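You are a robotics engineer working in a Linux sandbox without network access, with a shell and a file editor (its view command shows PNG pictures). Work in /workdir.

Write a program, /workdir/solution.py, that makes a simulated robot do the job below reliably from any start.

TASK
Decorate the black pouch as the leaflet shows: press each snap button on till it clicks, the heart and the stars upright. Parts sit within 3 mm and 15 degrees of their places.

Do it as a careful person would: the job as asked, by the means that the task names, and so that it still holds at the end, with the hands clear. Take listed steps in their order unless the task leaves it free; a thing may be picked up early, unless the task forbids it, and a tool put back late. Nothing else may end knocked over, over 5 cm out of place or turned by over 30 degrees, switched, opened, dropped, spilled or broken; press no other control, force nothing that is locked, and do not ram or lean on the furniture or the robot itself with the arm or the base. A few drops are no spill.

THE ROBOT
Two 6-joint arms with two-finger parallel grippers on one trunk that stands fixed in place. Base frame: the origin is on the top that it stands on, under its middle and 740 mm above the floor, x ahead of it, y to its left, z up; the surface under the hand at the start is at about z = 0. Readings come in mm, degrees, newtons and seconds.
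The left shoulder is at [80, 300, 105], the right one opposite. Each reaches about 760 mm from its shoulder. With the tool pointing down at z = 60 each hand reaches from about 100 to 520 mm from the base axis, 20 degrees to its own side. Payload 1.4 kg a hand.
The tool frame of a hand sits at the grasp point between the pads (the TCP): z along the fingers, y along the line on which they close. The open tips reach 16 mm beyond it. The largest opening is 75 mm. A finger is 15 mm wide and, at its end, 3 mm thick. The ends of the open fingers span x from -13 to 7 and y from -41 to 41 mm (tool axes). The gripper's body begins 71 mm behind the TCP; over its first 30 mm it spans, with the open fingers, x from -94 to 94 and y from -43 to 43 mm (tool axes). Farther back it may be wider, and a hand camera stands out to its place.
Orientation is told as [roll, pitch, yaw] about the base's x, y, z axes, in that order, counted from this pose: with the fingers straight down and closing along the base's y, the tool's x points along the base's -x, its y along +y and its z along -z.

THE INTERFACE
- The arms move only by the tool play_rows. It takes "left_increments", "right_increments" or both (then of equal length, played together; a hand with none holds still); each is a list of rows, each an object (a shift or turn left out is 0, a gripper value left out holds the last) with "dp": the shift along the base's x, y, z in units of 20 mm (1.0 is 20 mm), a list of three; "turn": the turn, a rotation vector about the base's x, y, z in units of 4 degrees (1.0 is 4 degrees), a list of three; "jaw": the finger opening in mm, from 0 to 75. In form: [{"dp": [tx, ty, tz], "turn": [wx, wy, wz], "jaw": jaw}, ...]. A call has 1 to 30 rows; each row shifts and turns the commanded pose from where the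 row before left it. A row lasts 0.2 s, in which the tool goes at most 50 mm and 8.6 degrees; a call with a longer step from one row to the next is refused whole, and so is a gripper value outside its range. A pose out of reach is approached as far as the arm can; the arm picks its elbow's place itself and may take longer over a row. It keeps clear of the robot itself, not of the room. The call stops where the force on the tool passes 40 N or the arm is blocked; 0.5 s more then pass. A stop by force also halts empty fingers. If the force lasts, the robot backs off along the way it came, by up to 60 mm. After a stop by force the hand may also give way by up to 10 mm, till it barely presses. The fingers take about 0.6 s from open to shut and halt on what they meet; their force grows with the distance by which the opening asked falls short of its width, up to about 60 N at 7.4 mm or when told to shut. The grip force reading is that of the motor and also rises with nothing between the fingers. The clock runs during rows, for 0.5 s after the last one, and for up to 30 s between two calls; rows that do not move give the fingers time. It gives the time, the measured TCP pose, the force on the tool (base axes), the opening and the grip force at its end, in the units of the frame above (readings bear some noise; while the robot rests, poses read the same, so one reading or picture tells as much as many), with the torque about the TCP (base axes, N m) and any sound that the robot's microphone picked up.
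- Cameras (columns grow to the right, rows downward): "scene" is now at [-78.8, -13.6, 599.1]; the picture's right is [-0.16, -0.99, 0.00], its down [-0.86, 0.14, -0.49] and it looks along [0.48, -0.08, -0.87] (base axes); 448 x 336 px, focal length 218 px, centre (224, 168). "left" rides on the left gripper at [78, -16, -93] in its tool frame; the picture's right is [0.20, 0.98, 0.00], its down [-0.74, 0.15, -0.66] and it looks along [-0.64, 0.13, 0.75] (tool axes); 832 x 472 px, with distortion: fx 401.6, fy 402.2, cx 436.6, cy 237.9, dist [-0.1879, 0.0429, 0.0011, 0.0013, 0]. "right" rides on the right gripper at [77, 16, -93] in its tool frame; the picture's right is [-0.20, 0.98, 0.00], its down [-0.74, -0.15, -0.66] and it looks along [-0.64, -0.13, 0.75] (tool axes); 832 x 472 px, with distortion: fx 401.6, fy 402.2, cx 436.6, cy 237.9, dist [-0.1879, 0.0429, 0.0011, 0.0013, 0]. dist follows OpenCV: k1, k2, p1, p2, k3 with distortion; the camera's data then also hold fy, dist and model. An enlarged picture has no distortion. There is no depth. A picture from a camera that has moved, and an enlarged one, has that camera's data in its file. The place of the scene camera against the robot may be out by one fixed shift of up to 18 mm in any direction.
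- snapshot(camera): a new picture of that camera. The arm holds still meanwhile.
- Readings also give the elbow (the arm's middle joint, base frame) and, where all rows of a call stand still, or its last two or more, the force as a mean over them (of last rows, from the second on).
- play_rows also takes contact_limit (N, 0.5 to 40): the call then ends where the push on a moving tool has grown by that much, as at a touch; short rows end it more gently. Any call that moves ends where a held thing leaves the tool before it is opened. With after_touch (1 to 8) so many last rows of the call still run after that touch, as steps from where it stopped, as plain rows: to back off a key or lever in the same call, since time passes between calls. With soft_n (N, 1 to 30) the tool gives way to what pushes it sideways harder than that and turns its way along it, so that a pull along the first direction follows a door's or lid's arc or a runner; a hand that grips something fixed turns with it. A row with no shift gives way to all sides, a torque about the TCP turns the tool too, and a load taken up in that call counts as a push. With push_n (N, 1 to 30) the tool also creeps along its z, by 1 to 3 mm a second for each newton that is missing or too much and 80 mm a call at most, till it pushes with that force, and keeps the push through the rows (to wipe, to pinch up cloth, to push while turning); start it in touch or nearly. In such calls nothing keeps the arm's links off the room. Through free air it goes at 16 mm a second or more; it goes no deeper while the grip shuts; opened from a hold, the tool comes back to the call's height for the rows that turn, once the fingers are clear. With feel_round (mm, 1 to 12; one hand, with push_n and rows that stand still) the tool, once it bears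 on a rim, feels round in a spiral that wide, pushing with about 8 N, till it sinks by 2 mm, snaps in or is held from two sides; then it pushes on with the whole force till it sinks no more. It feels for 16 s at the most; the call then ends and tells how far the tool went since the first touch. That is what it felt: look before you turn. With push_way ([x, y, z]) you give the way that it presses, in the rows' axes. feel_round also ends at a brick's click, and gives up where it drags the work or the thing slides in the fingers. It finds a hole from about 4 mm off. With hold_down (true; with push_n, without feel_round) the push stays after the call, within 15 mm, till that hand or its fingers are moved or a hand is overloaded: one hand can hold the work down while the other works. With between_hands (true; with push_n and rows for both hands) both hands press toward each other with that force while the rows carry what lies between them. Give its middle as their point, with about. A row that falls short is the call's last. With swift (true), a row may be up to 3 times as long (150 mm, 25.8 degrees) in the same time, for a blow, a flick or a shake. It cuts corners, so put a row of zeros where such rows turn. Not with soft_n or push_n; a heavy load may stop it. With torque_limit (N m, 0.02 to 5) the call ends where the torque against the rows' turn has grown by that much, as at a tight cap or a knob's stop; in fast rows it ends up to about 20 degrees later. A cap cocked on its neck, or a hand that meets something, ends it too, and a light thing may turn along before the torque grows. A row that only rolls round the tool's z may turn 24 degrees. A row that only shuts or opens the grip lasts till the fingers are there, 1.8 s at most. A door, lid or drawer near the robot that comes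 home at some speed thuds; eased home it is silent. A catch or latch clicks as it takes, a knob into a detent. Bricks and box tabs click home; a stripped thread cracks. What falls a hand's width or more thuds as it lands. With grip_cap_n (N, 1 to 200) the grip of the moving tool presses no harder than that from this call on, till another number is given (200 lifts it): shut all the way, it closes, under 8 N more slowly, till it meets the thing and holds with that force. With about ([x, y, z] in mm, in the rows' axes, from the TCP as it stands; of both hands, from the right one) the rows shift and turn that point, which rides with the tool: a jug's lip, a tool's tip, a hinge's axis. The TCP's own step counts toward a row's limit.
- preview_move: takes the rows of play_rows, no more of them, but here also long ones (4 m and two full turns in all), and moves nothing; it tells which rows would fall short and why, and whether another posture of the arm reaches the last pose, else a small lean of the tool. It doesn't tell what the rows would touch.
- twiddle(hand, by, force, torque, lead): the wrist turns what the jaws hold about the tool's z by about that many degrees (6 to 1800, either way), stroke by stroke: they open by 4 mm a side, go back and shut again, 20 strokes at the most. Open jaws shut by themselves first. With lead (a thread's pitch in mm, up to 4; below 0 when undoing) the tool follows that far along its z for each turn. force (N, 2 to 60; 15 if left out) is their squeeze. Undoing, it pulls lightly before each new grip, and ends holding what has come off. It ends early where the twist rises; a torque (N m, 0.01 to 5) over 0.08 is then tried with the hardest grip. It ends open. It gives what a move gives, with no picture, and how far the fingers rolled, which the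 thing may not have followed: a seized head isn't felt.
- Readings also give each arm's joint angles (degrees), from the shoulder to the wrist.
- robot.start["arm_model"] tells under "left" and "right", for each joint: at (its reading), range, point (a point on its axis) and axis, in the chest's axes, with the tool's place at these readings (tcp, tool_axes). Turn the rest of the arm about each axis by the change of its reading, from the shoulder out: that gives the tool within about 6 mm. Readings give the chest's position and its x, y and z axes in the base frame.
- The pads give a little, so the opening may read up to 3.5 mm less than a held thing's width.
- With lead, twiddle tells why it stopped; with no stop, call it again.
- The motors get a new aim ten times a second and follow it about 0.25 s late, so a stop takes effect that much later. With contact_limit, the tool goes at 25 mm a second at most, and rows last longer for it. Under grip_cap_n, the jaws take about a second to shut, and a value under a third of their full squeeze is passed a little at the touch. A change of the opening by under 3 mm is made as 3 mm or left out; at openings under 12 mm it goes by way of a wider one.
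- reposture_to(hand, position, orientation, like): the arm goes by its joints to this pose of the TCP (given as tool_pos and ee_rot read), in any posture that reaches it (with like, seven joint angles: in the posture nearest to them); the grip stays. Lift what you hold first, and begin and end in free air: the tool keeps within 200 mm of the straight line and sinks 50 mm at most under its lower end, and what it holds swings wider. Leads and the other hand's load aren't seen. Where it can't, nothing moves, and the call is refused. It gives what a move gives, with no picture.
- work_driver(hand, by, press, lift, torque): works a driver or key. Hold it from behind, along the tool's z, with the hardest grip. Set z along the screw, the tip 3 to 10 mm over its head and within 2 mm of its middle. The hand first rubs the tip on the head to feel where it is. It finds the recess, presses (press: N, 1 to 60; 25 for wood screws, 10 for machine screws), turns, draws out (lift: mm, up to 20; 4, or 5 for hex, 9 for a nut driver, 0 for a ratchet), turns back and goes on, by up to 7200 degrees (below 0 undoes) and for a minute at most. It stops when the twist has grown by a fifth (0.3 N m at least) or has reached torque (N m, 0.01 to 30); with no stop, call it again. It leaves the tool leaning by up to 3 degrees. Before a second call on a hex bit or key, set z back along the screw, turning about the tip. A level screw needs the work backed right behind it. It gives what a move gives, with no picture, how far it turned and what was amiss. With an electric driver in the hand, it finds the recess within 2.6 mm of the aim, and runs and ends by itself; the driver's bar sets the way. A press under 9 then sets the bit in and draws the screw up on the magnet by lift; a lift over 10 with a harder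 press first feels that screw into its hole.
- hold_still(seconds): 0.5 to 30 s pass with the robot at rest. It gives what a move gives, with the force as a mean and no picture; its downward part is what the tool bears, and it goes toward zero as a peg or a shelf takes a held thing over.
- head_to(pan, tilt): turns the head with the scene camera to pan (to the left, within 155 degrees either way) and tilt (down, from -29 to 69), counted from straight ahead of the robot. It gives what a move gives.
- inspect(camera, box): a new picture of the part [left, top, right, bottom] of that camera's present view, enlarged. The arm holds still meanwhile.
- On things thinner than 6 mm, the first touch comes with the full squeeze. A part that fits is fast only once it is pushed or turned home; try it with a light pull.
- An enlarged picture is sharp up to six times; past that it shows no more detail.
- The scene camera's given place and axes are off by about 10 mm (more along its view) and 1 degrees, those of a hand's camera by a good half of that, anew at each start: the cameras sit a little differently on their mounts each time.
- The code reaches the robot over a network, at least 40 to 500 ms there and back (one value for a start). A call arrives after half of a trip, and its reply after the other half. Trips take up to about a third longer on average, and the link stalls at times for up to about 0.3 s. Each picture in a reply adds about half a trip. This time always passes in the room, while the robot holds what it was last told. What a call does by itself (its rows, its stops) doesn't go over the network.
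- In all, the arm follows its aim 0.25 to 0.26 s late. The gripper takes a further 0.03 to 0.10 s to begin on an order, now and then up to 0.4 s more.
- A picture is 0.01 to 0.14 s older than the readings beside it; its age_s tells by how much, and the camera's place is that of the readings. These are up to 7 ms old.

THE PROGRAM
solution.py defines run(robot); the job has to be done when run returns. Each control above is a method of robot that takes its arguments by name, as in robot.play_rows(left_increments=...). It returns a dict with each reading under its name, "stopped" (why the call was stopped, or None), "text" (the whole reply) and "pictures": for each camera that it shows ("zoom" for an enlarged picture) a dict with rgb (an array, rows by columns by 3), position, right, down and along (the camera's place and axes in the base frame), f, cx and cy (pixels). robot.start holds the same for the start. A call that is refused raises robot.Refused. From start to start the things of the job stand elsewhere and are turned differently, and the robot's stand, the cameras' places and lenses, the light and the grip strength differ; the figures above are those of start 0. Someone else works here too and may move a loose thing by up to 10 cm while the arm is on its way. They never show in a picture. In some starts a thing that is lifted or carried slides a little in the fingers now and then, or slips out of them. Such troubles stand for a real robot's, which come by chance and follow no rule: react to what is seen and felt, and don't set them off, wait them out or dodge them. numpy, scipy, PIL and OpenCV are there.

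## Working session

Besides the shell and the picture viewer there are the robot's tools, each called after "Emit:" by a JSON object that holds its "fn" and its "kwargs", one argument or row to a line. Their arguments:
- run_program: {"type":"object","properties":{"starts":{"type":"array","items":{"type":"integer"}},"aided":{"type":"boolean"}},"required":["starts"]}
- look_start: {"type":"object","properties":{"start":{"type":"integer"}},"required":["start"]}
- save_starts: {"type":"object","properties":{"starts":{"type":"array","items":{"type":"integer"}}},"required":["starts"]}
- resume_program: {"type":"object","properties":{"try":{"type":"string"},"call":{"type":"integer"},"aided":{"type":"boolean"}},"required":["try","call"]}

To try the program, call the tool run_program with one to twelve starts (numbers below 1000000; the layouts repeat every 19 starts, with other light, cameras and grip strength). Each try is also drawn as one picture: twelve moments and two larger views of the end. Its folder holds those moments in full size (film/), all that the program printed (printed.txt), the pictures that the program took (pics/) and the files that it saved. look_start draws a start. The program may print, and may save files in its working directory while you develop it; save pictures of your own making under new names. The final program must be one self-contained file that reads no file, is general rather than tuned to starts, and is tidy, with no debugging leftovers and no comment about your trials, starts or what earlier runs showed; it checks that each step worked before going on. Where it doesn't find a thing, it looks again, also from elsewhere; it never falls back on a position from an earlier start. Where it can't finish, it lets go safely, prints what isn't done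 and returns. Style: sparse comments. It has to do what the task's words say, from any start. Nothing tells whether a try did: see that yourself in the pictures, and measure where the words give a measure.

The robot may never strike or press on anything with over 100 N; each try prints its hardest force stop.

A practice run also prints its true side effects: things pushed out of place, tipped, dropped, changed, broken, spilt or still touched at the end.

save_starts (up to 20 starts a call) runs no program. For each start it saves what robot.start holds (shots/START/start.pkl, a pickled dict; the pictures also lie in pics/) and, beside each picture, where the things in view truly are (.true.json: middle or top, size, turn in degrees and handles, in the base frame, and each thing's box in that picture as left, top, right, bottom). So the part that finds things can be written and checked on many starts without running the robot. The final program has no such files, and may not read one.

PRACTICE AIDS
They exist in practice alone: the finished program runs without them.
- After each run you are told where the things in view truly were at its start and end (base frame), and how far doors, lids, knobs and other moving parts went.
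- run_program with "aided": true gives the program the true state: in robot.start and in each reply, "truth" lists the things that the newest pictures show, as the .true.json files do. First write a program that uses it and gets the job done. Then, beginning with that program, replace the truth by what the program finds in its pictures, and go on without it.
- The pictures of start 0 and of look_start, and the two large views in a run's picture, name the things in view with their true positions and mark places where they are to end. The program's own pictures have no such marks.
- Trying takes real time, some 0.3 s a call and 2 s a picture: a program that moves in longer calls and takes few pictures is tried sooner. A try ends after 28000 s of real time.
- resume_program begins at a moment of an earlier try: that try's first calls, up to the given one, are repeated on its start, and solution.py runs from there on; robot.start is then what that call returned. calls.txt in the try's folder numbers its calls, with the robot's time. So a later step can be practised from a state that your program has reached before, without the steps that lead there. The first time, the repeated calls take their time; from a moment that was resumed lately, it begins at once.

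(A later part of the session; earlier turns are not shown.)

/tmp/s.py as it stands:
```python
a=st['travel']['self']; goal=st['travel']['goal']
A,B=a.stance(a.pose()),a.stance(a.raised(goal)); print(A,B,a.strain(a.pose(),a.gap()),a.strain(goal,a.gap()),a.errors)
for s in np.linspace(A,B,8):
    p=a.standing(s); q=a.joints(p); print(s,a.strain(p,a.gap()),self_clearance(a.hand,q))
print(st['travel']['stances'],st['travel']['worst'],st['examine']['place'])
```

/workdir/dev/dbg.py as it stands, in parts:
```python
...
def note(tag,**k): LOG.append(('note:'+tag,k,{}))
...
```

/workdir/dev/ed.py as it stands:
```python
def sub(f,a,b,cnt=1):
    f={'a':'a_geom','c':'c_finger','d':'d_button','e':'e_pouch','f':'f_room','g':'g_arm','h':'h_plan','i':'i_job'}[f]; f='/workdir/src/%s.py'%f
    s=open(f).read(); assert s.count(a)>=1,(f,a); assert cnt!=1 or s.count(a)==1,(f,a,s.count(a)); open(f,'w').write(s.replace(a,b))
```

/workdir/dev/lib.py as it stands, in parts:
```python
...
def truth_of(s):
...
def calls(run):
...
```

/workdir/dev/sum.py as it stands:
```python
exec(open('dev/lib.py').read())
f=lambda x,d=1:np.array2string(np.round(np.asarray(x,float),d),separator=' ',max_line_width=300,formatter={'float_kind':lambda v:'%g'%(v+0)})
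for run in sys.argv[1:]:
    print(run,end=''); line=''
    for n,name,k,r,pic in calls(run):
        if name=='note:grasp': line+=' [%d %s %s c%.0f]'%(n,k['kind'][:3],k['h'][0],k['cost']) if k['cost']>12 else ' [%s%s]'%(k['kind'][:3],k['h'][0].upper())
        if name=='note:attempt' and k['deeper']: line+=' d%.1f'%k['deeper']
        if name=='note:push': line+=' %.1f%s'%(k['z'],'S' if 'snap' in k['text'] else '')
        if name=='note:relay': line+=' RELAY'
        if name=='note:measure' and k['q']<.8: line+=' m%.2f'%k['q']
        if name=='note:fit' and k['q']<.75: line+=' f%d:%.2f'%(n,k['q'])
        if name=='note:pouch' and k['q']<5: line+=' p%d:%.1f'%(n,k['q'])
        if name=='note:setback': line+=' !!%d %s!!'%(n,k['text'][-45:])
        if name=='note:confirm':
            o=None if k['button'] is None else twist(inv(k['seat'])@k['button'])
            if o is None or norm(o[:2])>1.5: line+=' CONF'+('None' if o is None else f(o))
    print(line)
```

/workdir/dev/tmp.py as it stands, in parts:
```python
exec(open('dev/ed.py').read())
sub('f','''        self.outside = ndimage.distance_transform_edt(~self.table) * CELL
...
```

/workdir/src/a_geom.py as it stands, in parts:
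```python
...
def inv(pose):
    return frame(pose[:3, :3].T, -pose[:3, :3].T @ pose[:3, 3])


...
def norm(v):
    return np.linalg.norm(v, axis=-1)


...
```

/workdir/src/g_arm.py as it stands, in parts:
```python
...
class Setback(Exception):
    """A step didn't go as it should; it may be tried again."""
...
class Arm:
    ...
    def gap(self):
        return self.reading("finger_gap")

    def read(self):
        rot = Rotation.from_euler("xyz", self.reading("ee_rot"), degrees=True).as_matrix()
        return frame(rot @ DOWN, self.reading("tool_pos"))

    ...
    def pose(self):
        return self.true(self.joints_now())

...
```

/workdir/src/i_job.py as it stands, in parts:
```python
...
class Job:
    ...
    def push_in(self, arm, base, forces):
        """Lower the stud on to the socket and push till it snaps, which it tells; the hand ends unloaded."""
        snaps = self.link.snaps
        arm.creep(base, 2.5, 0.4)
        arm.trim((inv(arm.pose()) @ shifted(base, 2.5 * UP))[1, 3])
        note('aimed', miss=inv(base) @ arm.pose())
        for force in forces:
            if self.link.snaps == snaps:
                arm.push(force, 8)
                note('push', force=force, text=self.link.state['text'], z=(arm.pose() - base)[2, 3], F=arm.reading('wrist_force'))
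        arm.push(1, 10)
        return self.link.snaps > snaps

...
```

```bash
cd /workdir; python - <<'E'
exec(open('dev/ed.py').read())
sub('i','''        note('aimed', miss=inv(base) @ arm.pose())
''','''        note('aimed', miss=inv(base) @ arm.pose())
        if arm.gap() < arm.width - 4.5:
            arm.held = None
            raise Setback("the button has turned in the fingers")
''')
E
cat > dev/t76.py <<'E'
exec(open('dev/lib.py').read())
for run in sorted(glob.glob('runs/02[2-9]_*')+glob.glob('runs/03[056]*')):
    try: L=list(calls(run))
    except: continue
    known=[]; out=[]; holding=False; first={}
    for n,name,k,r,pic in L:
        for t in r.get('truth') or []:
            if t['name'] in('leather pouch',) or 'leaflet' in t['name']:
                c=np.array(t['centre']); o=first.get(t['name'])
                if o is not None and norm(c-o)>12: out.append((n,t['name'][:7],np.round(c-o).tolist()))
                first[t['name']]=c
    s=int(run.split('start')[1]); base=[np.array(t['centre']) for t in truth_of(s) if 'snap' in t['name']]; odd=[]
    shut=min([n for n,name,k,r,pic in L if name=='note:shut'],default=999)
    relays=[k['button'][:2,3] for n,name,k,r,pic in L if name=='note:relay']
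    for n,name,k,r,pic in L:
        for t in r.get('truth') or []:
            c=np.array(t['centre'])
            if 'snap' in t['name'] and c[2]<9 and min(norm(c-b) for b in base)>14 and all(norm(c[:2]-p)>35 for p in relays) and all(norm(c-o[2])>20 for o in odd): odd.append((n,t['name'][:5],c))
    if out or odd: print(run[5:],out,[(n,a,c[:2].astype(int).tolist()) for n,a,c in odd][:5],'first shut',shut)
E
python dev/t76.py | cut -c1-230
```

```text
022_start12 [] [(6, 'round', [327, 199]), (106, 'star ', [264, 426])] first shut 47
022_start14 [] [(4, 'round', [200, -189]), (4, 'heart', [175, -424]), (14, 'round', [120, -458])] first shut 48
022_start15 [] [(29, 'round', [138, 402]), (124, 'star ', [110, 244])] first shut 47
022_start16 [(279, 'leather', [-2.0, -6.0, 12.0]), (283, 'leather', [0.0, 0.0, 15.0]), (286, 'leather', [-83.0, -15.0, 16.0]), (288, 'leather', [15.0, -56.0, -6.0]), (290, 'leather', [85.0, 660.0, 19.0]), (291, 'leather', [-304.0,
022_start18 [(20, 'leather', [-36.0, 41.0, 0.0])] [(6, 'heart', [261, -487])] first shut 76
022_start6 [] [(6, 'round', [215, 413]), (10, 'round', [139, 332])] first shut 49
022_start7 [(63, 'leaflet', [-93.0, -880.0, 0.0]), (65, 'leaflet', [93.0, 880.0, 0.0]), (448, 'leaflet', [-93.0, -880.0, 0.0]), (479, 'leaflet', [93.0, 880.0, 0.0])] [] first shut 49
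022_start8 [(335, 'leaflet', [-53.0, -1057.0, 0.0]), (337, 'leaflet', [53.0, 1057.0, 0.0])] [(4, 'round', [183, -15]), (4, 'round', [150, 132]), (4, 'round', [228, -129]), (17, 'round', [400, 314])] first shut 34
028_start15 [] [(29, 'round', [138, 402])] first shut 45
028_start16 [] [(4, 'heart', [197, -383])] first shut 35
028_start21 [] [(1, 'round', [260, 539]), (1, 'round', [337, -4])] first shut 41
028_start25 [(125, 'leaflet', [-63.0, -946.0, 0.0]), (126, 'leaflet', [63.0, 946.0, 0.0]), (131, 'leaflet', [-63.0, -946.0, 0.0]), (134, 'leaflet', [63.0, 946.0, 0.0]), (141, 'leaflet', [-36.0, -940.0, 0.0]), (147, 'leaflet', [31.
028_start26 [(617, 'leaflet', [-93.0, -880.0, 0.0]), (636, 'leaflet', [93.0, 880.0, 0.0])] [(513, 'round', [451, 344]), (539, 'round', [423, 386])] first shut 46
028_start31 [] [(6, 'round', [327, 199])] first shut 47
028_start34 [(67, 'leaflet', [-72.0, -971.0, 0.0]), (69, 'leaflet', [72.0, 971.0, 0.0])] [(77, 'round', [138, 402])] first shut 48
028_start35 [] [(4, 'heart', [197, -383])] first shut 36
028_start36 [(19, 'leather', [-57.0, -19.0, 0.0])] [(1, 'round', [559, -224])] first shut 36
028_start6 [] [(6, 'round', [215, 413]), (10, 'round', [139, 332])] first shut 53
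028_start8 [(326, 'leaflet', [-53.0, -1057.0, 0.0]), (328, 'leaflet', [53.0, 1057.0, 0.0])] [(4, 'round', [183, -15]), (4, 'round', [150, 132]), (4, 'round', [228, -129])] first shut 35
029_start17 [] [(12, 'round', [559, -224])] first shut 35
029_start20 [] [(1, 'round', [177, -27]), (4, 'round', [261, 10]), (6, 'round', [215, 412]), (12, 'round', [317, -20]), (37, 'round', [168, 35])] first shut 52
029_start23 [(324, 'leaflet', [-72.0, -900.0, 0.0]), (348, 'leaflet', [72.0, 900.0, 0.0])] [(1, 'round', [141, 452]), (1, 'round', [196, 23]), (1, 'round', [141, 178]), (1, 'heart', [417, 0]), (1, 'star ', [105, 103])] first shut 
029_start25 [] [(4, 'round', [215, 413]), (10, 'round', [139, 332]), (80, 'heart', [150, -17])] first shut 46
029_start27 [] [(1, 'round', [183, -15]), (1, 'round', [150, 132]), (1, 'round', [228, -129])] first shut 36
029_start6 [] [(6, 'round', [215, 413]), (10, 'round', [139, 332]), (34, 'round', [141, -165])] first shut 48
029_start7 [(57, 'leaflet', [-93.0, -880.0, 0.0]), (59, 'leaflet', [93.0, 880.0, 0.0])] [] first shut 42
030_start0 [] [(143, 'heart', [68, 111]), (169, 'heart', [125, -71]), (458, 'round', [168, 17])] first shut 35
030_start1 [] [(4, 'round', [177, -27]), (6, 'round', [215, 412]), (12, 'round', [261, 10]), (12, 'round', [317, -20]), (179, 'star ', [462, -165])] first shut 53
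030_start11 [(152, 'leaflet', [-79.0, -868.0, 0.0]), (154, 'leaflet', [79.0, 868.0, 0.0])] [(37, 'heart', [207, 12]), (42, 'round', [93, 12]), (87, 'star ', [277, 29]), (346, 'round', [208, -32])] first shut 32
030_start13 [] [(120, 'star ', [180, 61]), (338, 'round', [200, 17]), (410, 'round', [223, -36]), (482, 'round', [109, -55])] first shut 32
030_start2 [(303, 'leaflet', [-76.0, -958.0, 0.0]), (305, 'leaflet', [76.0, 958.0, 0.0])] [(4, 'round', [337, -4]), (129, 'round', [260, 539]), (248, 'round', [165, 145])] first shut 38
030_start25 [] [(4, 'round', [215, 413]), (10, 'round', [139, 332])] first shut 44
030_start3 [] [(48, 'heart', [396, -387]), (428, 'round', [166, -57]), (499, 'round', [188, -5]), (683, 'round', [108, 37])] first shut 43
030_start4 [] [(4, 'round', [196, 23]), (4, 'star ', [105, 103]), (4, 'round', [207, -97]), (6, 'round', [141, 178]), (12, 'heart', [417, 0])] first shut 35
030_start7 [(86, 'leaflet', [-93.0, -880.0, 0.0]), (88, 'leaflet', [93.0, 880.0, 0.0]), (396, 'leaflet', [-93.0, -880.0, 0.0]), (406, 'leaflet', [93.0, 880.0, 0.0]), (450, 'leaflet', [-93.0, -880.0, 0.0]), (461, 'leaflet', [93.0, 
030_start9 [(20, 'leather', [-2.0, 26.0, 0.0])] [(50, 'heart', [363, -435]), (112, 'star ', [106, -86]), (331, 'round', [221, 1]), (417, 'round', [202, -27]), (588, 'round', [317, -340])] first shut 45
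035_start25 [] [(4, 'round', [215, 413]), (10, 'round', [139, 332])] first shut 45
035_start37 [] [(4, 'heart', [261, -487])] first shut 999
035_start39 [] [(1, 'round', [177, -27]), (6, 'round', [215, 412]), (12, 'round', [261, 10]), (12, 'round', [317, -20]), (95, 'star ', [446, -130])] first shut 53
035_start40 [] [(1, 'round', [337, -4]), (74, 'round', [260, 539])] first shut 41
035_start42 [] [(1, 'round', [141, 452]), (1, 'round', [196, 23]), (1, 'round', [141, 178]), (1, 'heart', [417, 0]), (1, 'star ', [105, 103])] first shut 37
035_start44 [] [(6, 'round', [215, 413]), (10, 'round', [139, 332])] first shut 46
035_start6 [] [(4, 'round', [215, 413]), (10, 'round', [139, 332])] first shut 45
035_start7 [(58, 'leaflet', [-93.0, -880.0, 0.0]), (60, 'leaflet', [93.0, 880.0, 0.0]), (364, 'leaflet', [-93.0, -880.0, 0.0]), (366, 'leaflet', [93.0, 880.0, 0.0])] [] first shut 43
036_start37 [] [(4, 'heart', [261, -487])] first shut 123
036_start46 [] [(1, 'round', [183, -15]), (1, 'round', [150, 132]), (1, 'round', [228, -129])] first shut 34
036_start50 [] [(6, 'round', [327, 199])] first shut 46
036_start51 [] [(292, 'round', [429, -101])] first shut 37
036_start52 [] [(4, 'round', [200, -189]), (4, 'heart', [175, -424]), (26, 'round', [120, -458]), (292, 'round', [484, 51])] first shut 38
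036_start53 [] [(31, 'round', [138, 402]), (140, 'star ', [141, 44]), (217, 'round', [414, -72])] first shut 47
036_start54 [] [(4, 'heart', [197, -383]), (157, 'round', [401, 27])] first shut 33
036_start55 [] [(1, 'round', [559, -224])] first shut 46
036_start6 [] [(6, 'round', [215, 413]), (10, 'round', [139, 332])] first shut 48
```

```bash
cd /workdir; python dev/build.py e12
```

```text
undefined place in top
2233 lines
```

Emit:
{"fn": "run_program", "kwargs": {
  "starts": [56,57,58,59,60,61,62,63,64,65,66,67],
  "aided": true
}}

```text
start 56: the program ran to its end; ended at 772 s after 493 calls; force stops 0; side effects: none; picture: runs/037_start56/film.png
truly, at the start (base frame, mm): leather pouch middle [262.0, -156.0, 7.0], turned -77.0 degrees; round snap button middle [157.0, 42.0, 8.0], turned 95.0 degrees; star snap button middle [59.0, 64.0, 6.0], turned -80.0 degrees; round snap button middle [152.0, 0.0, 8.0], turned -95.0 degrees; round snap button middle [155.0, 101.0, 8.0], turned -164.0 degrees; round snap button middle [420.0, -49.0, 8.0], turned 61.0 degrees; round snap button middle [379.0, -186.0, 8.0], turned -121.0 degrees; round snap button middle [409.0, -303.0, 8.0], turned 161.0 degrees; star snap button middle [393.0, -450.0, 6.0], turned -33.0 degrees; round snap button middle [84.0, -447.0, 8.0], turned -125.0 degrees; spare snap button middle [318.0, -360.0, 17.0], turned -90.0 degrees; button board middle [295.0, -360.0, 6.0], turned -90.0 degrees; spare snap button middle [318.0, 124.0, 17.0], turned -90.0 degrees; button board middle [295.0, 80.0, 6.0], turned -90.0 degrees; leaflet middle [568.0, -52.0, 133.0], turned -86.0 degrees; suede tassel middle [649.0, -470.0, 305.0], turned -96.0 degrees
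truly, at the end (base frame, mm): leather pouch middle [263.0, -157.0, 7.0], turned -78.0 degrees; round snap button middle [305.0, -182.0, 23.0], turned 70.0 degrees; star snap button middle [236.0, -191.0, 21.0], turned -78.0 degrees; round snap button middle [233.0, -86.0, 23.0], turned -83.0 degrees; round snap button middle [264.0, -234.0, 23.0], turned 176.0 degrees; round snap button middle [291.0, -117.0, 23.0], turned -66.0 degrees; round snap button middle [265.0, -95.0, 23.0], turned -106.0 degrees; round snap button middle [290.0, -212.0, 23.0], turned -112.0 degrees; heart snap button middle [265.0, -157.0, 22.0], turned -79.0 degrees; star snap button middle [222.0, -136.0, 21.0], turned 65.0 degrees; round snap button middle [305.0, -148.0, 23.0], turned -94.0 degrees; button board middle [295.0, -360.0, 6.0], turned -90.0 degrees
All ten buttons snapped in.
setbacks [(2, 'the star button has slipped')]

start 57: the program ran to its end; ended at 660 s after 405 calls; force stops 0; side effects: none; picture: runs/037_start57/film.png
truly, at the start (base frame, mm): leather pouch middle [305.0, -140.0, 7.0], turned -90.0 degrees; round snap button middle [158.0, -61.0, 8.0], turned -96.0 degrees; round snap button middle [216.0, 59.0, 8.0], turned 95.0 degrees; round snap button middle [361.0, 221.0, 8.0], turned -23.0 degrees; round snap button middle [132.0, 99.0, 8.0], turned -82.0 degrees; round snap button middle [391.0, -320.0, 8.0], turned -21.0 degrees; round snap button middle [301.0, -464.0, 8.0], turned 30.0 degrees; heart snap button middle [422.0, -219.0, 7.0], turned 46.0 degrees; star snap button middle [434.0, -395.0, 6.0], turned 123.0 degrees; round snap button middle [191.0, -157.0, 8.0], turned 96.0 degrees; spare snap button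 middle [318.0, -360.0, 17.0], turned -90.0 degrees; button board middle [295.0, -360.0, 6.0], turned -90.0 degrees; leaflet middle [584.0, -135.0, 133.0], turned -91.0 degrees; button board middle [295.0, 80.0, 6.0], turned -90.0 degrees; suede tassel middle [649.0, -470.0, 305.0], turned -96.0 degrees; suede tassel middle [649.0, -560.0, 305.0], turned -91.0 degrees
truly, at the end (base frame, mm): leather pouch middle [306.0, -141.0, 7.0], turned -90.0 degrees; round snap button middle [342.0, -173.0, 23.0], turned -112.0 degrees; star snap button middle [270.0, -168.0, 21.0], turned 54.0 degrees; round snap button middle [291.0, -65.0, 23.0], turned 60.0 degrees; round snap button middle [292.0, -216.0, 23.0], turned -76.0 degrees; round snap button middle [342.0, -107.0, 23.0], turned -171.0 degrees; round snap button middle [321.0, -81.0, 23.0], turned 15.0 degrees; round snap button middle [322.0, -200.0, 23.0], turned 84.0 degrees; heart snap button middle [308.0, -141.0, 22.0], turned -90.0 degrees; star snap button middle [272.0, -114.0, 21.0], turned -162.0 degrees; round snap button middle [349.0, -140.0, 23.0], turned 61.0 degrees; button board middle [295.0, -360.0, 6.0], turned -90.0 degrees; spare snap button middle [318.0, -360.0, 17.0], turned -90.0 degrees
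All ten buttons snapped in.
setbacks []

start 58: the program ran to its end; ended at 767 s after 396 calls; force stops 0; side effects: none; picture: runs/037_start58/film.png
truly, at the start (base frame, mm): leather pouch middle [338.0, 126.0, 7.0], turned -178.0 degrees; star snap button middle [464.0, 343.0, 6.0], turned 117.0 degrees; round snap button middle [178.0, -242.0, 8.0], turned 53.0 degrees; round snap button middle [416.0, -251.0, 8.0], turned -63.0 degrees; heart snap button middle [186.0, -121.0, 7.0], turned -93.0 degrees; star snap button middle [410.0, -92.0, 6.0], turned 109.0 degrees; spare snap button middle [318.0, 324.0, 17.0], turned -90.0 degrees; button board middle [295.0, 280.0, 6.0], turned -90.0 degrees; button board middle [295.0, -160.0, 6.0], turned -90.0 degrees; suede tassel middle [649.0, -270.0, 305.0], turned -96.0 degrees; suede tassel middle [649.0, -360.0, 305.0], turned -91.0 degrees; leaflet middle [586.0, -1.0, 133.0], turned -88.0 degrees; scrap tray middle [215.0, -665.0, 11.0], turned -90.0 degrees
truly, at the end (base frame, mm): leather pouch middle [338.0, 128.0, 7.0], turned -179.0 degrees; round snap button middle [306.0, 92.0, 23.0], turned -108.0 degrees; star snap button middle [309.0, 161.0, 21.0], turned 179.0 degrees; round snap button middle [413.0, 144.0, 23.0], turned 6.0 degrees; round snap button middle [263.0, 141.0, 23.0], turned -68.0 degrees; round snap button middle [372.0, 93.0, 23.0], turned 171.0 degrees; round snap button middle [398.0, 114.0, 23.0], turned 55.0 degrees; round snap button middle [279.0, 112.0, 23.0], turned 27.0 degrees; heart snap button middle [338.0, 126.0, 22.0], turned 180.0 degrees; star snap button middle [364.0, 163.0, 21.0], turned 109.0 degrees; round snap button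 middle [339.0, 85.0, 23.0], turned -26.0 degrees; scrap tray middle [215.0, -665.0, 11.0], turned -90.0 degrees; button board middle [295.0, 280.0, 6.0], turned -90.0 degrees
All ten buttons snapped in.
setbacks []

start 59: the program ran to its end; ended at 717 s after 402 calls; force stops 0; side effects: none; picture: runs/037_start59/film.png
truly, at the start (base frame, mm): leather pouch middle [255.0, 210.0, 7.0], turned -90.0 degrees; round snap button middle [119.0, 223.0, 8.0], turned -94.0 degrees; star snap button middle [105.0, 458.0, 6.0], turned 108.0 degrees; round snap button middle [360.0, 456.0, 8.0], turned -10.0 degrees; round snap button middle [337.0, 362.0, 8.0], turned 116.0 degrees; round snap button middle [350.0, -108.0, 8.0], turned -175.0 degrees; heart snap button middle [154.0, 15.0, 7.0], turned 6.0 degrees; star snap button middle [143.0, -77.0, 6.0], turned -124.0 degrees; round snap button middle [115.0, 145.0, 8.0], turned 79.0 degrees; leaflet middle [520.0, 243.0, 133.0], turned -89.0 degrees; button board middle [245.0, 430.0, 6.0], turned -90.0 degrees; suede tassel middle [599.0, -210.0, 305.0], turned -91.0 degrees; suede tassel middle [599.0, -120.0, 305.0], turned -96.0 degrees; spare snap button middle [268.0, -10.0, 17.0], turned -90.0 degrees; button board middle [245.0, -10.0, 6.0], turned -90.0 degrees; leaflet middle [444.0, -715.0, 133.0], turned -90.0 degrees
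truly, at the end (base frame, mm): leather pouch middle [313.0, 173.0, 7.0], turned -89.0 degrees; round snap button middle [349.0, 141.0, 23.0], turned 173.0 degrees; star snap button middle [279.0, 200.0, 21.0], turned -87.0 degrees; round snap button middle [296.0, 248.0, 23.0], turned -100.0 degrees; round snap button middle [300.0, 98.0, 23.0], turned 45.0 degrees; round snap button middle [348.0, 207.0, 23.0], turned -43.0 degrees; round snap button middle [327.0, 233.0, 23.0], turned -139.0 degrees; round snap button middle [330.0, 114.0, 23.0], turned 34.0 degrees; heart snap button middle [315.0, 173.0, 22.0], turned -89.0 degrees; star snap button middle [280.0, 144.0, 21.0], turned -87.0 degrees; round snap button middle [356.0, 174.0, 23.0], turned 42.0 degrees; scrap tray middle [165.0, -515.0, 11.0], turned -90.0 degrees; button board middle [245.0, 430.0, 6.0], turned -90.0 degrees
All ten buttons snapped in.
setbacks []

start 60: the program ran to its end; ended at 681 s after 450 calls; force stops 0; side effects: none; picture: runs/037_start60/film.png
truly, at the start (base frame, mm): leather pouch middle [275.0, 86.0, 7.0], turned 92.0 degrees; round snap button middle [165.0, 152.0, 8.0], turned -20.0 degrees; star snap button middle [272.0, 406.0, 6.0], turned 136.0 degrees; round snap button middle [208.0, 290.0, 8.0], turned -145.0 degrees; round snap button middle [426.0, 319.0, 8.0], turned 16.0 degrees; round snap button middle [395.0, -123.0, 8.0], turned 180.0 degrees; round snap button middle [110.0, -171.0, 8.0], turned 87.0 degrees; heart snap button middle [409.0, -229.0, 7.0], turned -153.0 degrees; star snap button middle [193.0, -241.0, 6.0], turned -90.0 degrees; round snap button middle [414.0, 16.0, 8.0], turned -162.0 degrees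; spare snap button middle [318.0, 324.0, 17.0], turned -90.0 degrees; button board middle [295.0, 280.0, 6.0], turned -90.0 degrees; spare snap button middle [318.0, -160.0, 17.0], turned -90.0 degrees; button board middle [295.0, -160.0, 6.0], turned -90.0 degrees; suede tassel middle [649.0, -270.0, 305.0], turned -96.0 degrees; leaflet middle [569.0, 15.0, 133.0], turned -97.0 degrees
truly, at the end (base frame, mm): leather pouch middle [303.0, 73.0, 7.0], turned 91.0 degrees; round snap button middle [267.0, 105.0, 23.0], turned 0.0 degrees; star snap button middle [337.0, 102.0, 21.0], turned 92.0 degrees; round snap button middle [320.0, -2.0, 23.0], turned -179.0 degrees; round snap button middle [317.0, 149.0, 23.0], turned -167.0 degrees; round snap button middle [268.0, 39.0, 23.0], turned -37.0 degrees; round snap button middle [290.0, 13.0, 23.0], turned 108.0 degrees; round snap button middle [287.0, 132.0, 23.0], turned 73.0 degrees; heart snap button middle [302.0, 73.0, 22.0], turned 85.0 degrees; star snap button middle [338.0, 46.0, 21.0], turned 92.0 degrees; round snap button middle [260.0, 72.0, 23.0], turned -160.0 degrees; scrap tray middle [215.0, -665.0, 11.0], turned -90.0 degrees; button board middle [295.0, 280.0, 6.0], turned -90.0 degrees; spare snap button middle [318.0, 324.0, 17.0], turned -90.0 degrees
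All ten buttons snapped in.
setbacks []

start 61: the program ran to its end; ended at 591 s after 362 calls; force stops 0; side effects: none; picture: runs/037_start61/film.png
truly, at the start (base frame, mm): leather pouch middle [305.0, 160.0, 7.0], turned -90.0 degrees; star snap button middle [423.0, 239.0, 6.0], turned 178.0 degrees; round snap button middle [141.0, 452.0, 8.0], turned -7.0 degrees; round snap button middle [392.0, 400.0, 8.0], turned 75.0 degrees; round snap button middle [414.0, 295.0, 8.0], turned 15.0 degrees; round snap button middle [196.0, 23.0, 8.0], turned -85.0 degrees; round snap button middle [141.0, 178.0, 8.0], turned 83.0 degrees; heart snap button middle [417.0, 0.0, 7.0], turned -157.0 degrees; star snap button middle [105.0, 103.0, 6.0], turned 44.0 degrees; round snap button middle [207.0, -97.0, 8.0], turned 82.0 degrees; button board middle [295.0, 380.0, 6.0], turned -90.0 degrees; spare snap button middle [318.0, 424.0, 17.0], turned -90.0 degrees; leaflet middle [566.0, 135.0, 133.0], turned -94.0 degrees; spare snap button middle [318.0, -60.0, 17.0], turned -90.0 degrees; button board middle [295.0, -60.0, 6.0], turned -90.0 degrees; suede tassel middle [649.0, -260.0, 305.0], turned -91.0 degrees
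truly, at the end (base frame, mm): leather pouch middle [309.0, 159.0, 7.0], turned -90.0 degrees; round snap button middle [345.0, 126.0, 23.0], turned -157.0 degrees; star snap button middle [274.0, 129.0, 21.0], turned -160.0 degrees; round snap button middle [294.0, 83.0, 23.0], turned 3.0 degrees; round snap button middle [344.0, 192.0, 23.0], turned -95.0 degrees; round snap button middle [324.0, 218.0, 23.0], turned -32.0 degrees; round snap button middle [324.0, 99.0, 23.0], turned 83.0 degrees; heart snap button middle [311.0, 159.0, 22.0], turned -89.0 degrees; star snap button middle [274.0, 188.0, 21.0], turned -17.0 degrees; round snap button middle [352.0, 159.0, 23.0], turned 154.0 degrees; scrap tray middle [215.0, -565.0, 11.0], turned -90.0 degrees
All ten buttons snapped in.
setbacks []

start 62: the program ran to its end; ended at 582 s after 398 calls; force stops 0; side effects: none; picture: runs/037_start62/film.png
truly, at the start (base frame, mm): leather pouch middle [305.0, -40.0, 7.0], turned -90.0 degrees; round snap button middle [180.0, 17.0, 8.0], turned 18.0 degrees; star snap button middle [411.0, -7.0, 6.0], turned 50.0 degrees; round snap button middle [411.0, -58.0, 8.0], turned 132.0 degrees; round snap button middle [210.0, 279.0, 8.0], turned 152.0 degrees; round snap button middle [81.0, 111.0, 8.0], turned 132.0 degrees; round snap button middle [416.0, -150.0, 8.0], turned 22.0 degrees; round snap button middle [209.0, -152.0, 8.0], turned 116.0 degrees; heart snap button middle [423.0, -228.0, 7.0], turned 61.0 degrees; star snap button middle [83.0, -134.0, 6.0], turned 127.0 degrees; round snap button middle [161.0, -33.0, 8.0], turned -36.0 degrees; spare snap button middle [318.0, -260.0, 17.0], turned -90.0 degrees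; spare snap button middle [318.0, 224.0, 17.0], turned -90.0 degrees; button board middle [295.0, -260.0, 6.0], turned -90.0 degrees; button board middle [295.0, 180.0, 6.0], turned -90.0 degrees; leaflet middle [567.0, -14.0, 133.0], turned -90.0 degrees
truly, at the end (base frame, mm): leather pouch middle [306.0, -41.0, 7.0], turned -91.0 degrees; round snap button middle [341.0, -74.0, 23.0], turned 0.0 degrees; star snap button middle [272.0, -11.0, 21.0], turned -19.0 degrees; round snap button middle [292.0, 35.0, 23.0], turned 60.0 degrees; round snap button middle [290.0, -116.0, 23.0], turned -28.0 degrees; round snap button middle [342.0, -8.0, 23.0], turned 150.0 degrees; round snap button middle [322.0, 19.0, 23.0], turned -68.0 degrees; round snap button middle [321.0, -101.0, 23.0], turned 98.0 degrees; heart snap button middle [308.0, -41.0, 22.0], turned -91.0 degrees; star snap button middle [271.0, -70.0, 21.0], turned -162.0 degrees; round snap button middle [349.0, -41.0, 23.0], turned -90.0 degrees; button board middle [295.0, -260.0, 6.0], turned -90.0 degrees; spare snap button middle [318.0, -260.0, 17.0], turned -90.0 degrees; scrap tray middle [215.0, -765.0, 11.0], turned -90.0 degrees
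All ten buttons snapped in.
setbacks []

start 63: the program ran to its end; ended at 635 s after 386 calls; force stops 0; side effects: none; picture: runs/037_start63/film.png
truly, at the start (base frame, mm): leather pouch middle [346.0, 88.0, 7.0], turned -95.0 degrees; star snap button middle [387.0, 399.0, 6.0], turned 74.0 degrees; round snap button middle [401.0, 307.0, 8.0], turned 105.0 degrees; round snap button middle [170.0, -71.0, 8.0], turned -4.0 degrees; round snap button middle [122.0, -18.0, 8.0], turned 62.0 degrees; heart snap button middle [463.0, -141.0, 7.0], turned 111.0 degrees; star snap button middle [201.0, 183.0, 6.0], turned 153.0 degrees; round snap button middle [216.0, -116.0, 8.0], turned -45.0 degrees; spare snap button middle [318.0, 374.0, 17.0], turned -90.0 degrees; button board middle [295.0, 330.0, 6.0], turned -90.0 degrees; leaflet middle [557.0, 131.0, 133.0], turned -95.0 degrees; spare snap button middle [318.0, -110.0, 17.0], turned -90.0 degrees; button board middle [295.0, -110.0, 6.0], turned -90.0 degrees; suede tassel middle [649.0, -310.0, 305.0], turned -91.0 degrees; suede tassel middle [649.0, -220.0, 305.0], turned -96.0 degrees
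truly, at the end (base frame, mm): leather pouch middle [349.0, 85.0, 7.0], turned -95.0 degrees; round snap button middle [382.0, 49.0, 23.0], turned 101.0 degrees; star snap button middle [311.0, 62.0, 21.0], turned 48.0 degrees; round snap button middle [342.0, 162.0, 23.0], turned -38.0 degrees; round snap button middle [328.0, 12.0, 23.0], turned -153.0 degrees; round snap button middle [388.0, 115.0, 23.0], turned 11.0 degrees; round snap button middle [370.0, 144.0, 23.0], turned 42.0 degrees; round snap button middle [359.0, 25.0, 23.0], turned 146.0 degrees; heart snap button middle [351.0, 85.0, 22.0], turned -96.0 degrees; star snap button middle [316.0, 117.0, 21.0], turned 48.0 degrees; round snap button middle [392.0, 81.0, 23.0], turned -88.0 degrees; scrap tray middle [215.0, -615.0, 11.0], turned -90.0 degrees
All ten buttons snapped in.
setbacks []

start 64: the program ran to its end; ended at 985 s after 542 calls; force stops 0; side effects: none; picture: runs/037_start64/film.png
truly, at the start (base frame, mm): leather pouch middle [305.0, 160.0, 7.0], turned -90.0 degrees; round snap button middle [376.0, 304.0, 8.0], turned 40.0 degrees; round snap button middle [407.0, 109.0, 8.0], turned 107.0 degrees; round snap button middle [444.0, 242.0, 8.0], turned -115.0 degrees; round snap button middle [407.0, -103.0, 8.0], turned 111.0 degrees; heart snap button middle [473.0, -142.0, 7.0], turned 113.0 degrees; star snap button middle [182.0, 109.0, 6.0], turned -131.0 degrees; round snap button middle [375.0, -190.0, 8.0], turned 114.0 degrees; button board middle [287.0, 381.0, 6.0], turned -86.0 degrees; spare snap button middle [306.0, 426.0, 17.0], turned -86.0 degrees; leaflet middle [587.0, 115.0, 133.0], turned -90.0 degrees; button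 board middle [295.0, -60.0, 6.0], turned -90.0 degrees; suede tassel middle [649.0, -260.0, 305.0], turned -91.0 degrees; suede tassel middle [649.0, -350.0, 305.0], turned -86.0 degrees; suede tassel middle [649.0, -170.0, 305.0], turned -96.0 degrees; scrap tray middle [215.0, -565.0, 11.0], turned -90.0 degrees
truly, at the end (base frame, mm): leather pouch middle [304.0, 160.0, 7.0], turned -90.0 degrees; round snap button middle [340.0, 127.0, 23.0], turned 22.0 degrees; star snap button middle [270.0, 190.0, 21.0], turned -19.0 degrees; round snap button middle [290.0, 236.0, 23.0], turned -122.0 degrees; round snap button middle [289.0, 85.0, 23.0], turned -66.0 degrees; round snap button middle [340.0, 193.0, 23.0], turned 144.0 degrees; round snap button middle [320.0, 220.0, 23.0], turned -134.0 degrees; round snap button middle [319.0, 100.0, 23.0], turned 166.0 degrees; heart snap button middle [306.0, 160.0, 22.0], turned -92.0 degrees; star snap button middle [269.0, 131.0, 21.0], turned -163.0 degrees; round snap button middle [347.0, 160.0, 23.0], turned 133.0 degrees; scrap tray middle [215.0, -565.0, 11.0], turned -90.0 degrees; button board middle [287.0, 381.0, 6.0], turned -86.0 degrees
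All ten buttons snapped in.
setbacks []

start 65: the program ran to its end; ended at 697 s after 427 calls; force stops 0; side effects: none; picture: runs/037_start65/film.png
truly, at the start (base frame, mm): leather pouch middle [305.0, 60.0, 7.0], turned -90.0 degrees; round snap button middle [324.0, 442.0, 8.0], turned 111.0 degrees; star snap button middle [402.0, -81.0, 6.0], turned -61.0 degrees; round snap button middle [400.0, 219.0, 8.0], turned -68.0 degrees; round snap button middle [62.0, 163.0, 8.0], turned -108.0 degrees; round snap button middle [183.0, -15.0, 8.0], turned -113.0 degrees; round snap button middle [388.0, -224.0, 8.0], turned -64.0 degrees; round snap button middle [150.0, 132.0, 8.0], turned 85.0 degrees; heart snap button middle [135.0, -10.0, 7.0], turned -166.0 degrees; star snap button middle [402.0, 57.0, 6.0], turned -72.0 degrees; round snap button middle [228.0, -129.0, 8.0], turned -170.0 degrees; spare snap button middle [318.0, 324.0, 17.0], turned -90.0 degrees; button board middle [295.0, 280.0, 6.0], turned -90.0 degrees; leaflet middle [547.0, 192.0, 133.0], turned -89.0 degrees; button board middle [295.0, -160.0, 6.0], turned -90.0 degrees; suede tassel middle [649.0, -270.0, 305.0], turned -96.0 degrees
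truly, at the end (base frame, mm): leather pouch middle [308.0, 61.0, 7.0], turned -91.0 degrees; round snap button middle [343.0, 28.0, 23.0], turned 56.0 degrees; star snap button middle [274.0, 89.0, 21.0], turned -163.0 degrees; round snap button middle [294.0, 137.0, 23.0], turned -70.0 degrees; round snap button middle [292.0, -14.0, 23.0], turned 179.0 degrees; round snap button middle [344.0, 94.0, 23.0], turned -77.0 degrees; round snap button middle [324.0, 121.0, 23.0], turned -28.0 degrees; round snap button middle [322.0, 1.0, 23.0], turned 156.0 degrees; heart snap button middle [310.0, 61.0, 22.0], turned -91.0 degrees; star snap button middle [271.0, 33.0, 21.0], turned 125.0 degrees; round snap button middle [351.0, 61.0, 23.0], turned -26.0 degrees; scrap tray middle [215.0, -665.0, 11.0], turned -90.0 degrees
All ten buttons snapped in.
setbacks []

start 66: the program ran to its end; ended at 651 s after 373 calls; force stops 0; side effects: none; picture: runs/037_start66/film.png
truly, at the start (base frame, mm): leather pouch middle [305.0, 60.0, 7.0], turned -90.0 degrees; star snap button middle [396.0, 228.0, 6.0], turned -25.0 degrees; round snap button middle [139.0, 136.0, 8.0], turned 41.0 degrees; round snap button middle [69.0, 148.0, 8.0], turned 43.0 degrees; round snap button middle [398.0, 183.0, 8.0], turned -7.0 degrees; round snap button middle [422.0, -60.0, 8.0], turned -22.0 degrees; round snap button middle [352.0, -261.0, 8.0], turned 120.0 degrees; heart snap button middle [183.0, -126.0, 7.0], turned 14.0 degrees; star snap button middle [397.0, -126.0, 6.0], turned 57.0 degrees; round snap button middle [174.0, -23.0, 8.0], turned 29.0 degrees; spare snap button middle [318.0, 324.0, 17.0], turned -90.0 degrees; button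 board middle [295.0, 280.0, 6.0], turned -90.0 degrees; spare snap button middle [318.0, -160.0, 17.0], turned -90.0 degrees; button board middle [295.0, -160.0, 6.0], turned -90.0 degrees; leaflet middle [572.0, 129.0, 133.0], turned -88.0 degrees; scrap tray middle [215.0, -665.0, 11.0], turned -90.0 degrees
truly, at the end (base frame, mm): leather pouch middle [306.0, 59.0, 7.0], turned -90.0 degrees; round snap button middle [342.0, 26.0, 23.0], turned -148.0 degrees; star snap button middle [272.0, 32.0, 21.0], turned -18.0 degrees; round snap button middle [291.0, 134.0, 23.0], turned 113.0 degrees; round snap button middle [292.0, -16.0, 23.0], turned 119.0 degrees; round snap button middle [341.0, 92.0, 23.0], turned 30.0 degrees; round snap button middle [321.0, 119.0, 23.0], turned -6.0 degrees; round snap button middle [322.0, 0.0, 23.0], turned 49.0 degrees; heart snap button middle [308.0, 59.0, 22.0], turned -90.0 degrees; star snap button middle [270.0, 88.0, 21.0], turned 54.0 degrees; round snap button middle [349.0, 60.0, 23.0], turned 66.0 degrees; scrap tray middle [215.0, -665.0, 11.0], turned -90.0 degrees; button board middle [295.0, 280.0, 6.0], turned -90.0 degrees; spare snap button middle [318.0, 324.0, 17.0], turned -90.0 degrees
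All ten buttons snapped in.
setbacks []

start 67: the program ran to its end; ended at 616 s after 406 calls; force stops 0; side effects: none; picture: runs/037_start67/film.png
truly, at the start (base frame, mm): leather pouch middle [328.0, -41.0, 7.0], turned 180.0 degrees; round snap button middle [264.0, 67.0, 8.0], turned 20.0 degrees; star snap button middle [166.0, -20.0, 6.0], turned -131.0 degrees; round snap button middle [334.0, 292.0, 8.0], turned -145.0 degrees; round snap button middle [403.0, 112.0, 8.0], turned -152.0 degrees; round snap button middle [424.0, 223.0, 8.0], turned -19.0 degrees; round snap button middle [154.0, 54.0, 8.0], turned -154.0 degrees; round snap button middle [398.0, -325.0, 8.0], turned -41.0 degrees; heart snap button middle [369.0, -144.0, 7.0], turned -123.0 degrees; star snap button middle [275.0, -148.0, 6.0], turned -8.0 degrees; round snap button middle [149.0, -191.0, 8.0], turned 165.0 degrees; spare snap button middle [318.0, -260.0, 17.0], turned -90.0 degrees; spare snap button middle [318.0, 224.0, 17.0], turned -90.0 degrees; button board middle [295.0, -260.0, 6.0], turned -90.0 degrees; button board middle [295.0, 180.0, 6.0], turned -90.0 degrees; leaflet middle [563.0, 31.0, 133.0], turned -92.0 degrees
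truly, at the end (base frame, mm): leather pouch middle [329.0, -41.0, 7.0], turned 179.0 degrees; round snap button middle [296.0, -77.0, 23.0], turned -17.0 degrees; star snap button middle [359.0, -7.0, 21.0], turned -110.0 degrees; round snap button middle [405.0, -28.0, 23.0], turned 124.0 degrees; round snap button middle [254.0, -25.0, 23.0], turned -147.0 degrees; round snap button middle [362.0, -77.0, 23.0], turned -17.0 degrees; round snap button middle [389.0, -57.0, 23.0], turned -137.0 degrees; round snap button middle [269.0, -56.0, 23.0], turned 66.0 degrees; heart snap button middle [329.0, -43.0, 22.0], turned 178.0 degrees; star snap button middle [301.0, -5.0, 21.0], turned 35.0 degrees; round snap button middle [329.0, -84.0, 23.0], turned -179.0 degrees; button board middle [295.0, -260.0, 6.0], turned -90.0 degrees; spare snap button middle [318.0, -260.0, 17.0], turned -90.0 degrees; button board middle [295.0, 180.0, 6.0], turned -90.0 degrees
All ten buttons snapped in.
setbacks []
```

```bash
cd /workdir; python dev/chk.py runs/037_*; python dev/sum.py runs/037_* | sed 's/ \[[a-z]*[LR]\] -[0-9.]*S//g; s/ m0\.[0-5][0-9]//g' | cut -c1-520
```

```text
037_start56 10 d<=1.6 z 2113333333 turn [-1, -1, 0] tilt 0 stops 0
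037_start57 10 d<=1.4 z 2113333333 turn [0, 0, 0] tilt 0 stops 0
037_start58 10 d<=1.6 z 2113333333 turn [-1, 0, -2] tilt 0 stops 0
037_start59 10 d<=1.6 z 2113333333 turn [0, 2, 2] tilt 0 stops 0
037_start60 10 d<=1.1 z 2113333333 turn [-6, 1, 1] tilt 0 stops 0
037_start61 10 d<=2.0 z 2113333333 turn [1, 1, 2] tilt 0 stops 0
037_start62 10 d<=1.7 z 2113333333 turn [0, 0, 1] tilt 0 stops 0
037_start63 10 d<=2.0 z 2113333333 turn [-1, -1, -1] tilt 0 stops 0
037_start64 10 d<=2.2 z 2113333333 turn [-2, -1, -1] tilt 0 stops 0
037_start65 10 d<=1.6 z 2113333333 turn [0, 0, 0] tilt 0 stops 0
037_start66 10 d<=1.4 z 2113333333 turn [0, 0, 0] tilt 0 stops 0
037_start67 10 d<=1.5 z 2113333333 turn [-1, -1, 0] tilt 0 stops 0
runs/037_start56 [staR] RELAY f137:0.56 !!137 the star button has slipped!! [yelR] RELAY [313 gre r c17] -3.1S [teaR] -1.8 -1.9 d-1.5 -0.7 -0.8 d-1.7 -2.5S [purR]
runs/037_start57 [yelR] [352 pur l c22] RELAY [purR]
runs/037_start58 [heaL] [77 sta l c15] [83 sta l c18] -3.6S CONF[-0.3 1.9 1.2 0.2 1.2 -1.2] [180 ora r c23] RELAY [oraL]
runs/037_start59 [30 hea l c26] f35:0.71 RELAY [oraL] [teaL] p325:4.5 -3.1S [purL] -3.3 -5.3S
runs/037_start60 [37 hea r c26] -3.3 -4.6 d-2.1 -0.9 -2.3 d-2.1 -0.9 -2.9 d-1.9 -1.1 -3.9S [147 sta r c12] -3.5S [bluL]
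runs/037_start61 [27 hea l c18] -3.8S [greL] [268 tea l c27] -2.8S
runs/037_start62 [26 hea r c33] RELAY [greR] [363 pur l c14] -2.6S
runs/037_start63 [38 hea r c32] RELAY [heaL] [167 red l c67] p181:3.2 -1.9 -4.9S p192:4.3 [greL] [teaL] p311:4.5 -2.1S
runs/037_start64 [37 hea r c30] RELAY [heaL] m0.66 [104 sta l c40] RELAY [378 gre r c22] RELAY [greL] [bluL] [bluL] -2.1 -3.1 CONF[-1 1.2 1.3 -1.1 -1.1 0]
runs/037_start65 [staR] RELAY [213 ora r c19] -3.8S [yelL] [greL] [393 pur l c14] p409:4.4 -2.8S p423:4.8
runs/037_start66
runs/037_start67 [29 hea r c15] -3.2S [155 red l c13] -4.2S [oraR] [233 yel l c16] -4.0S [teaR]
```

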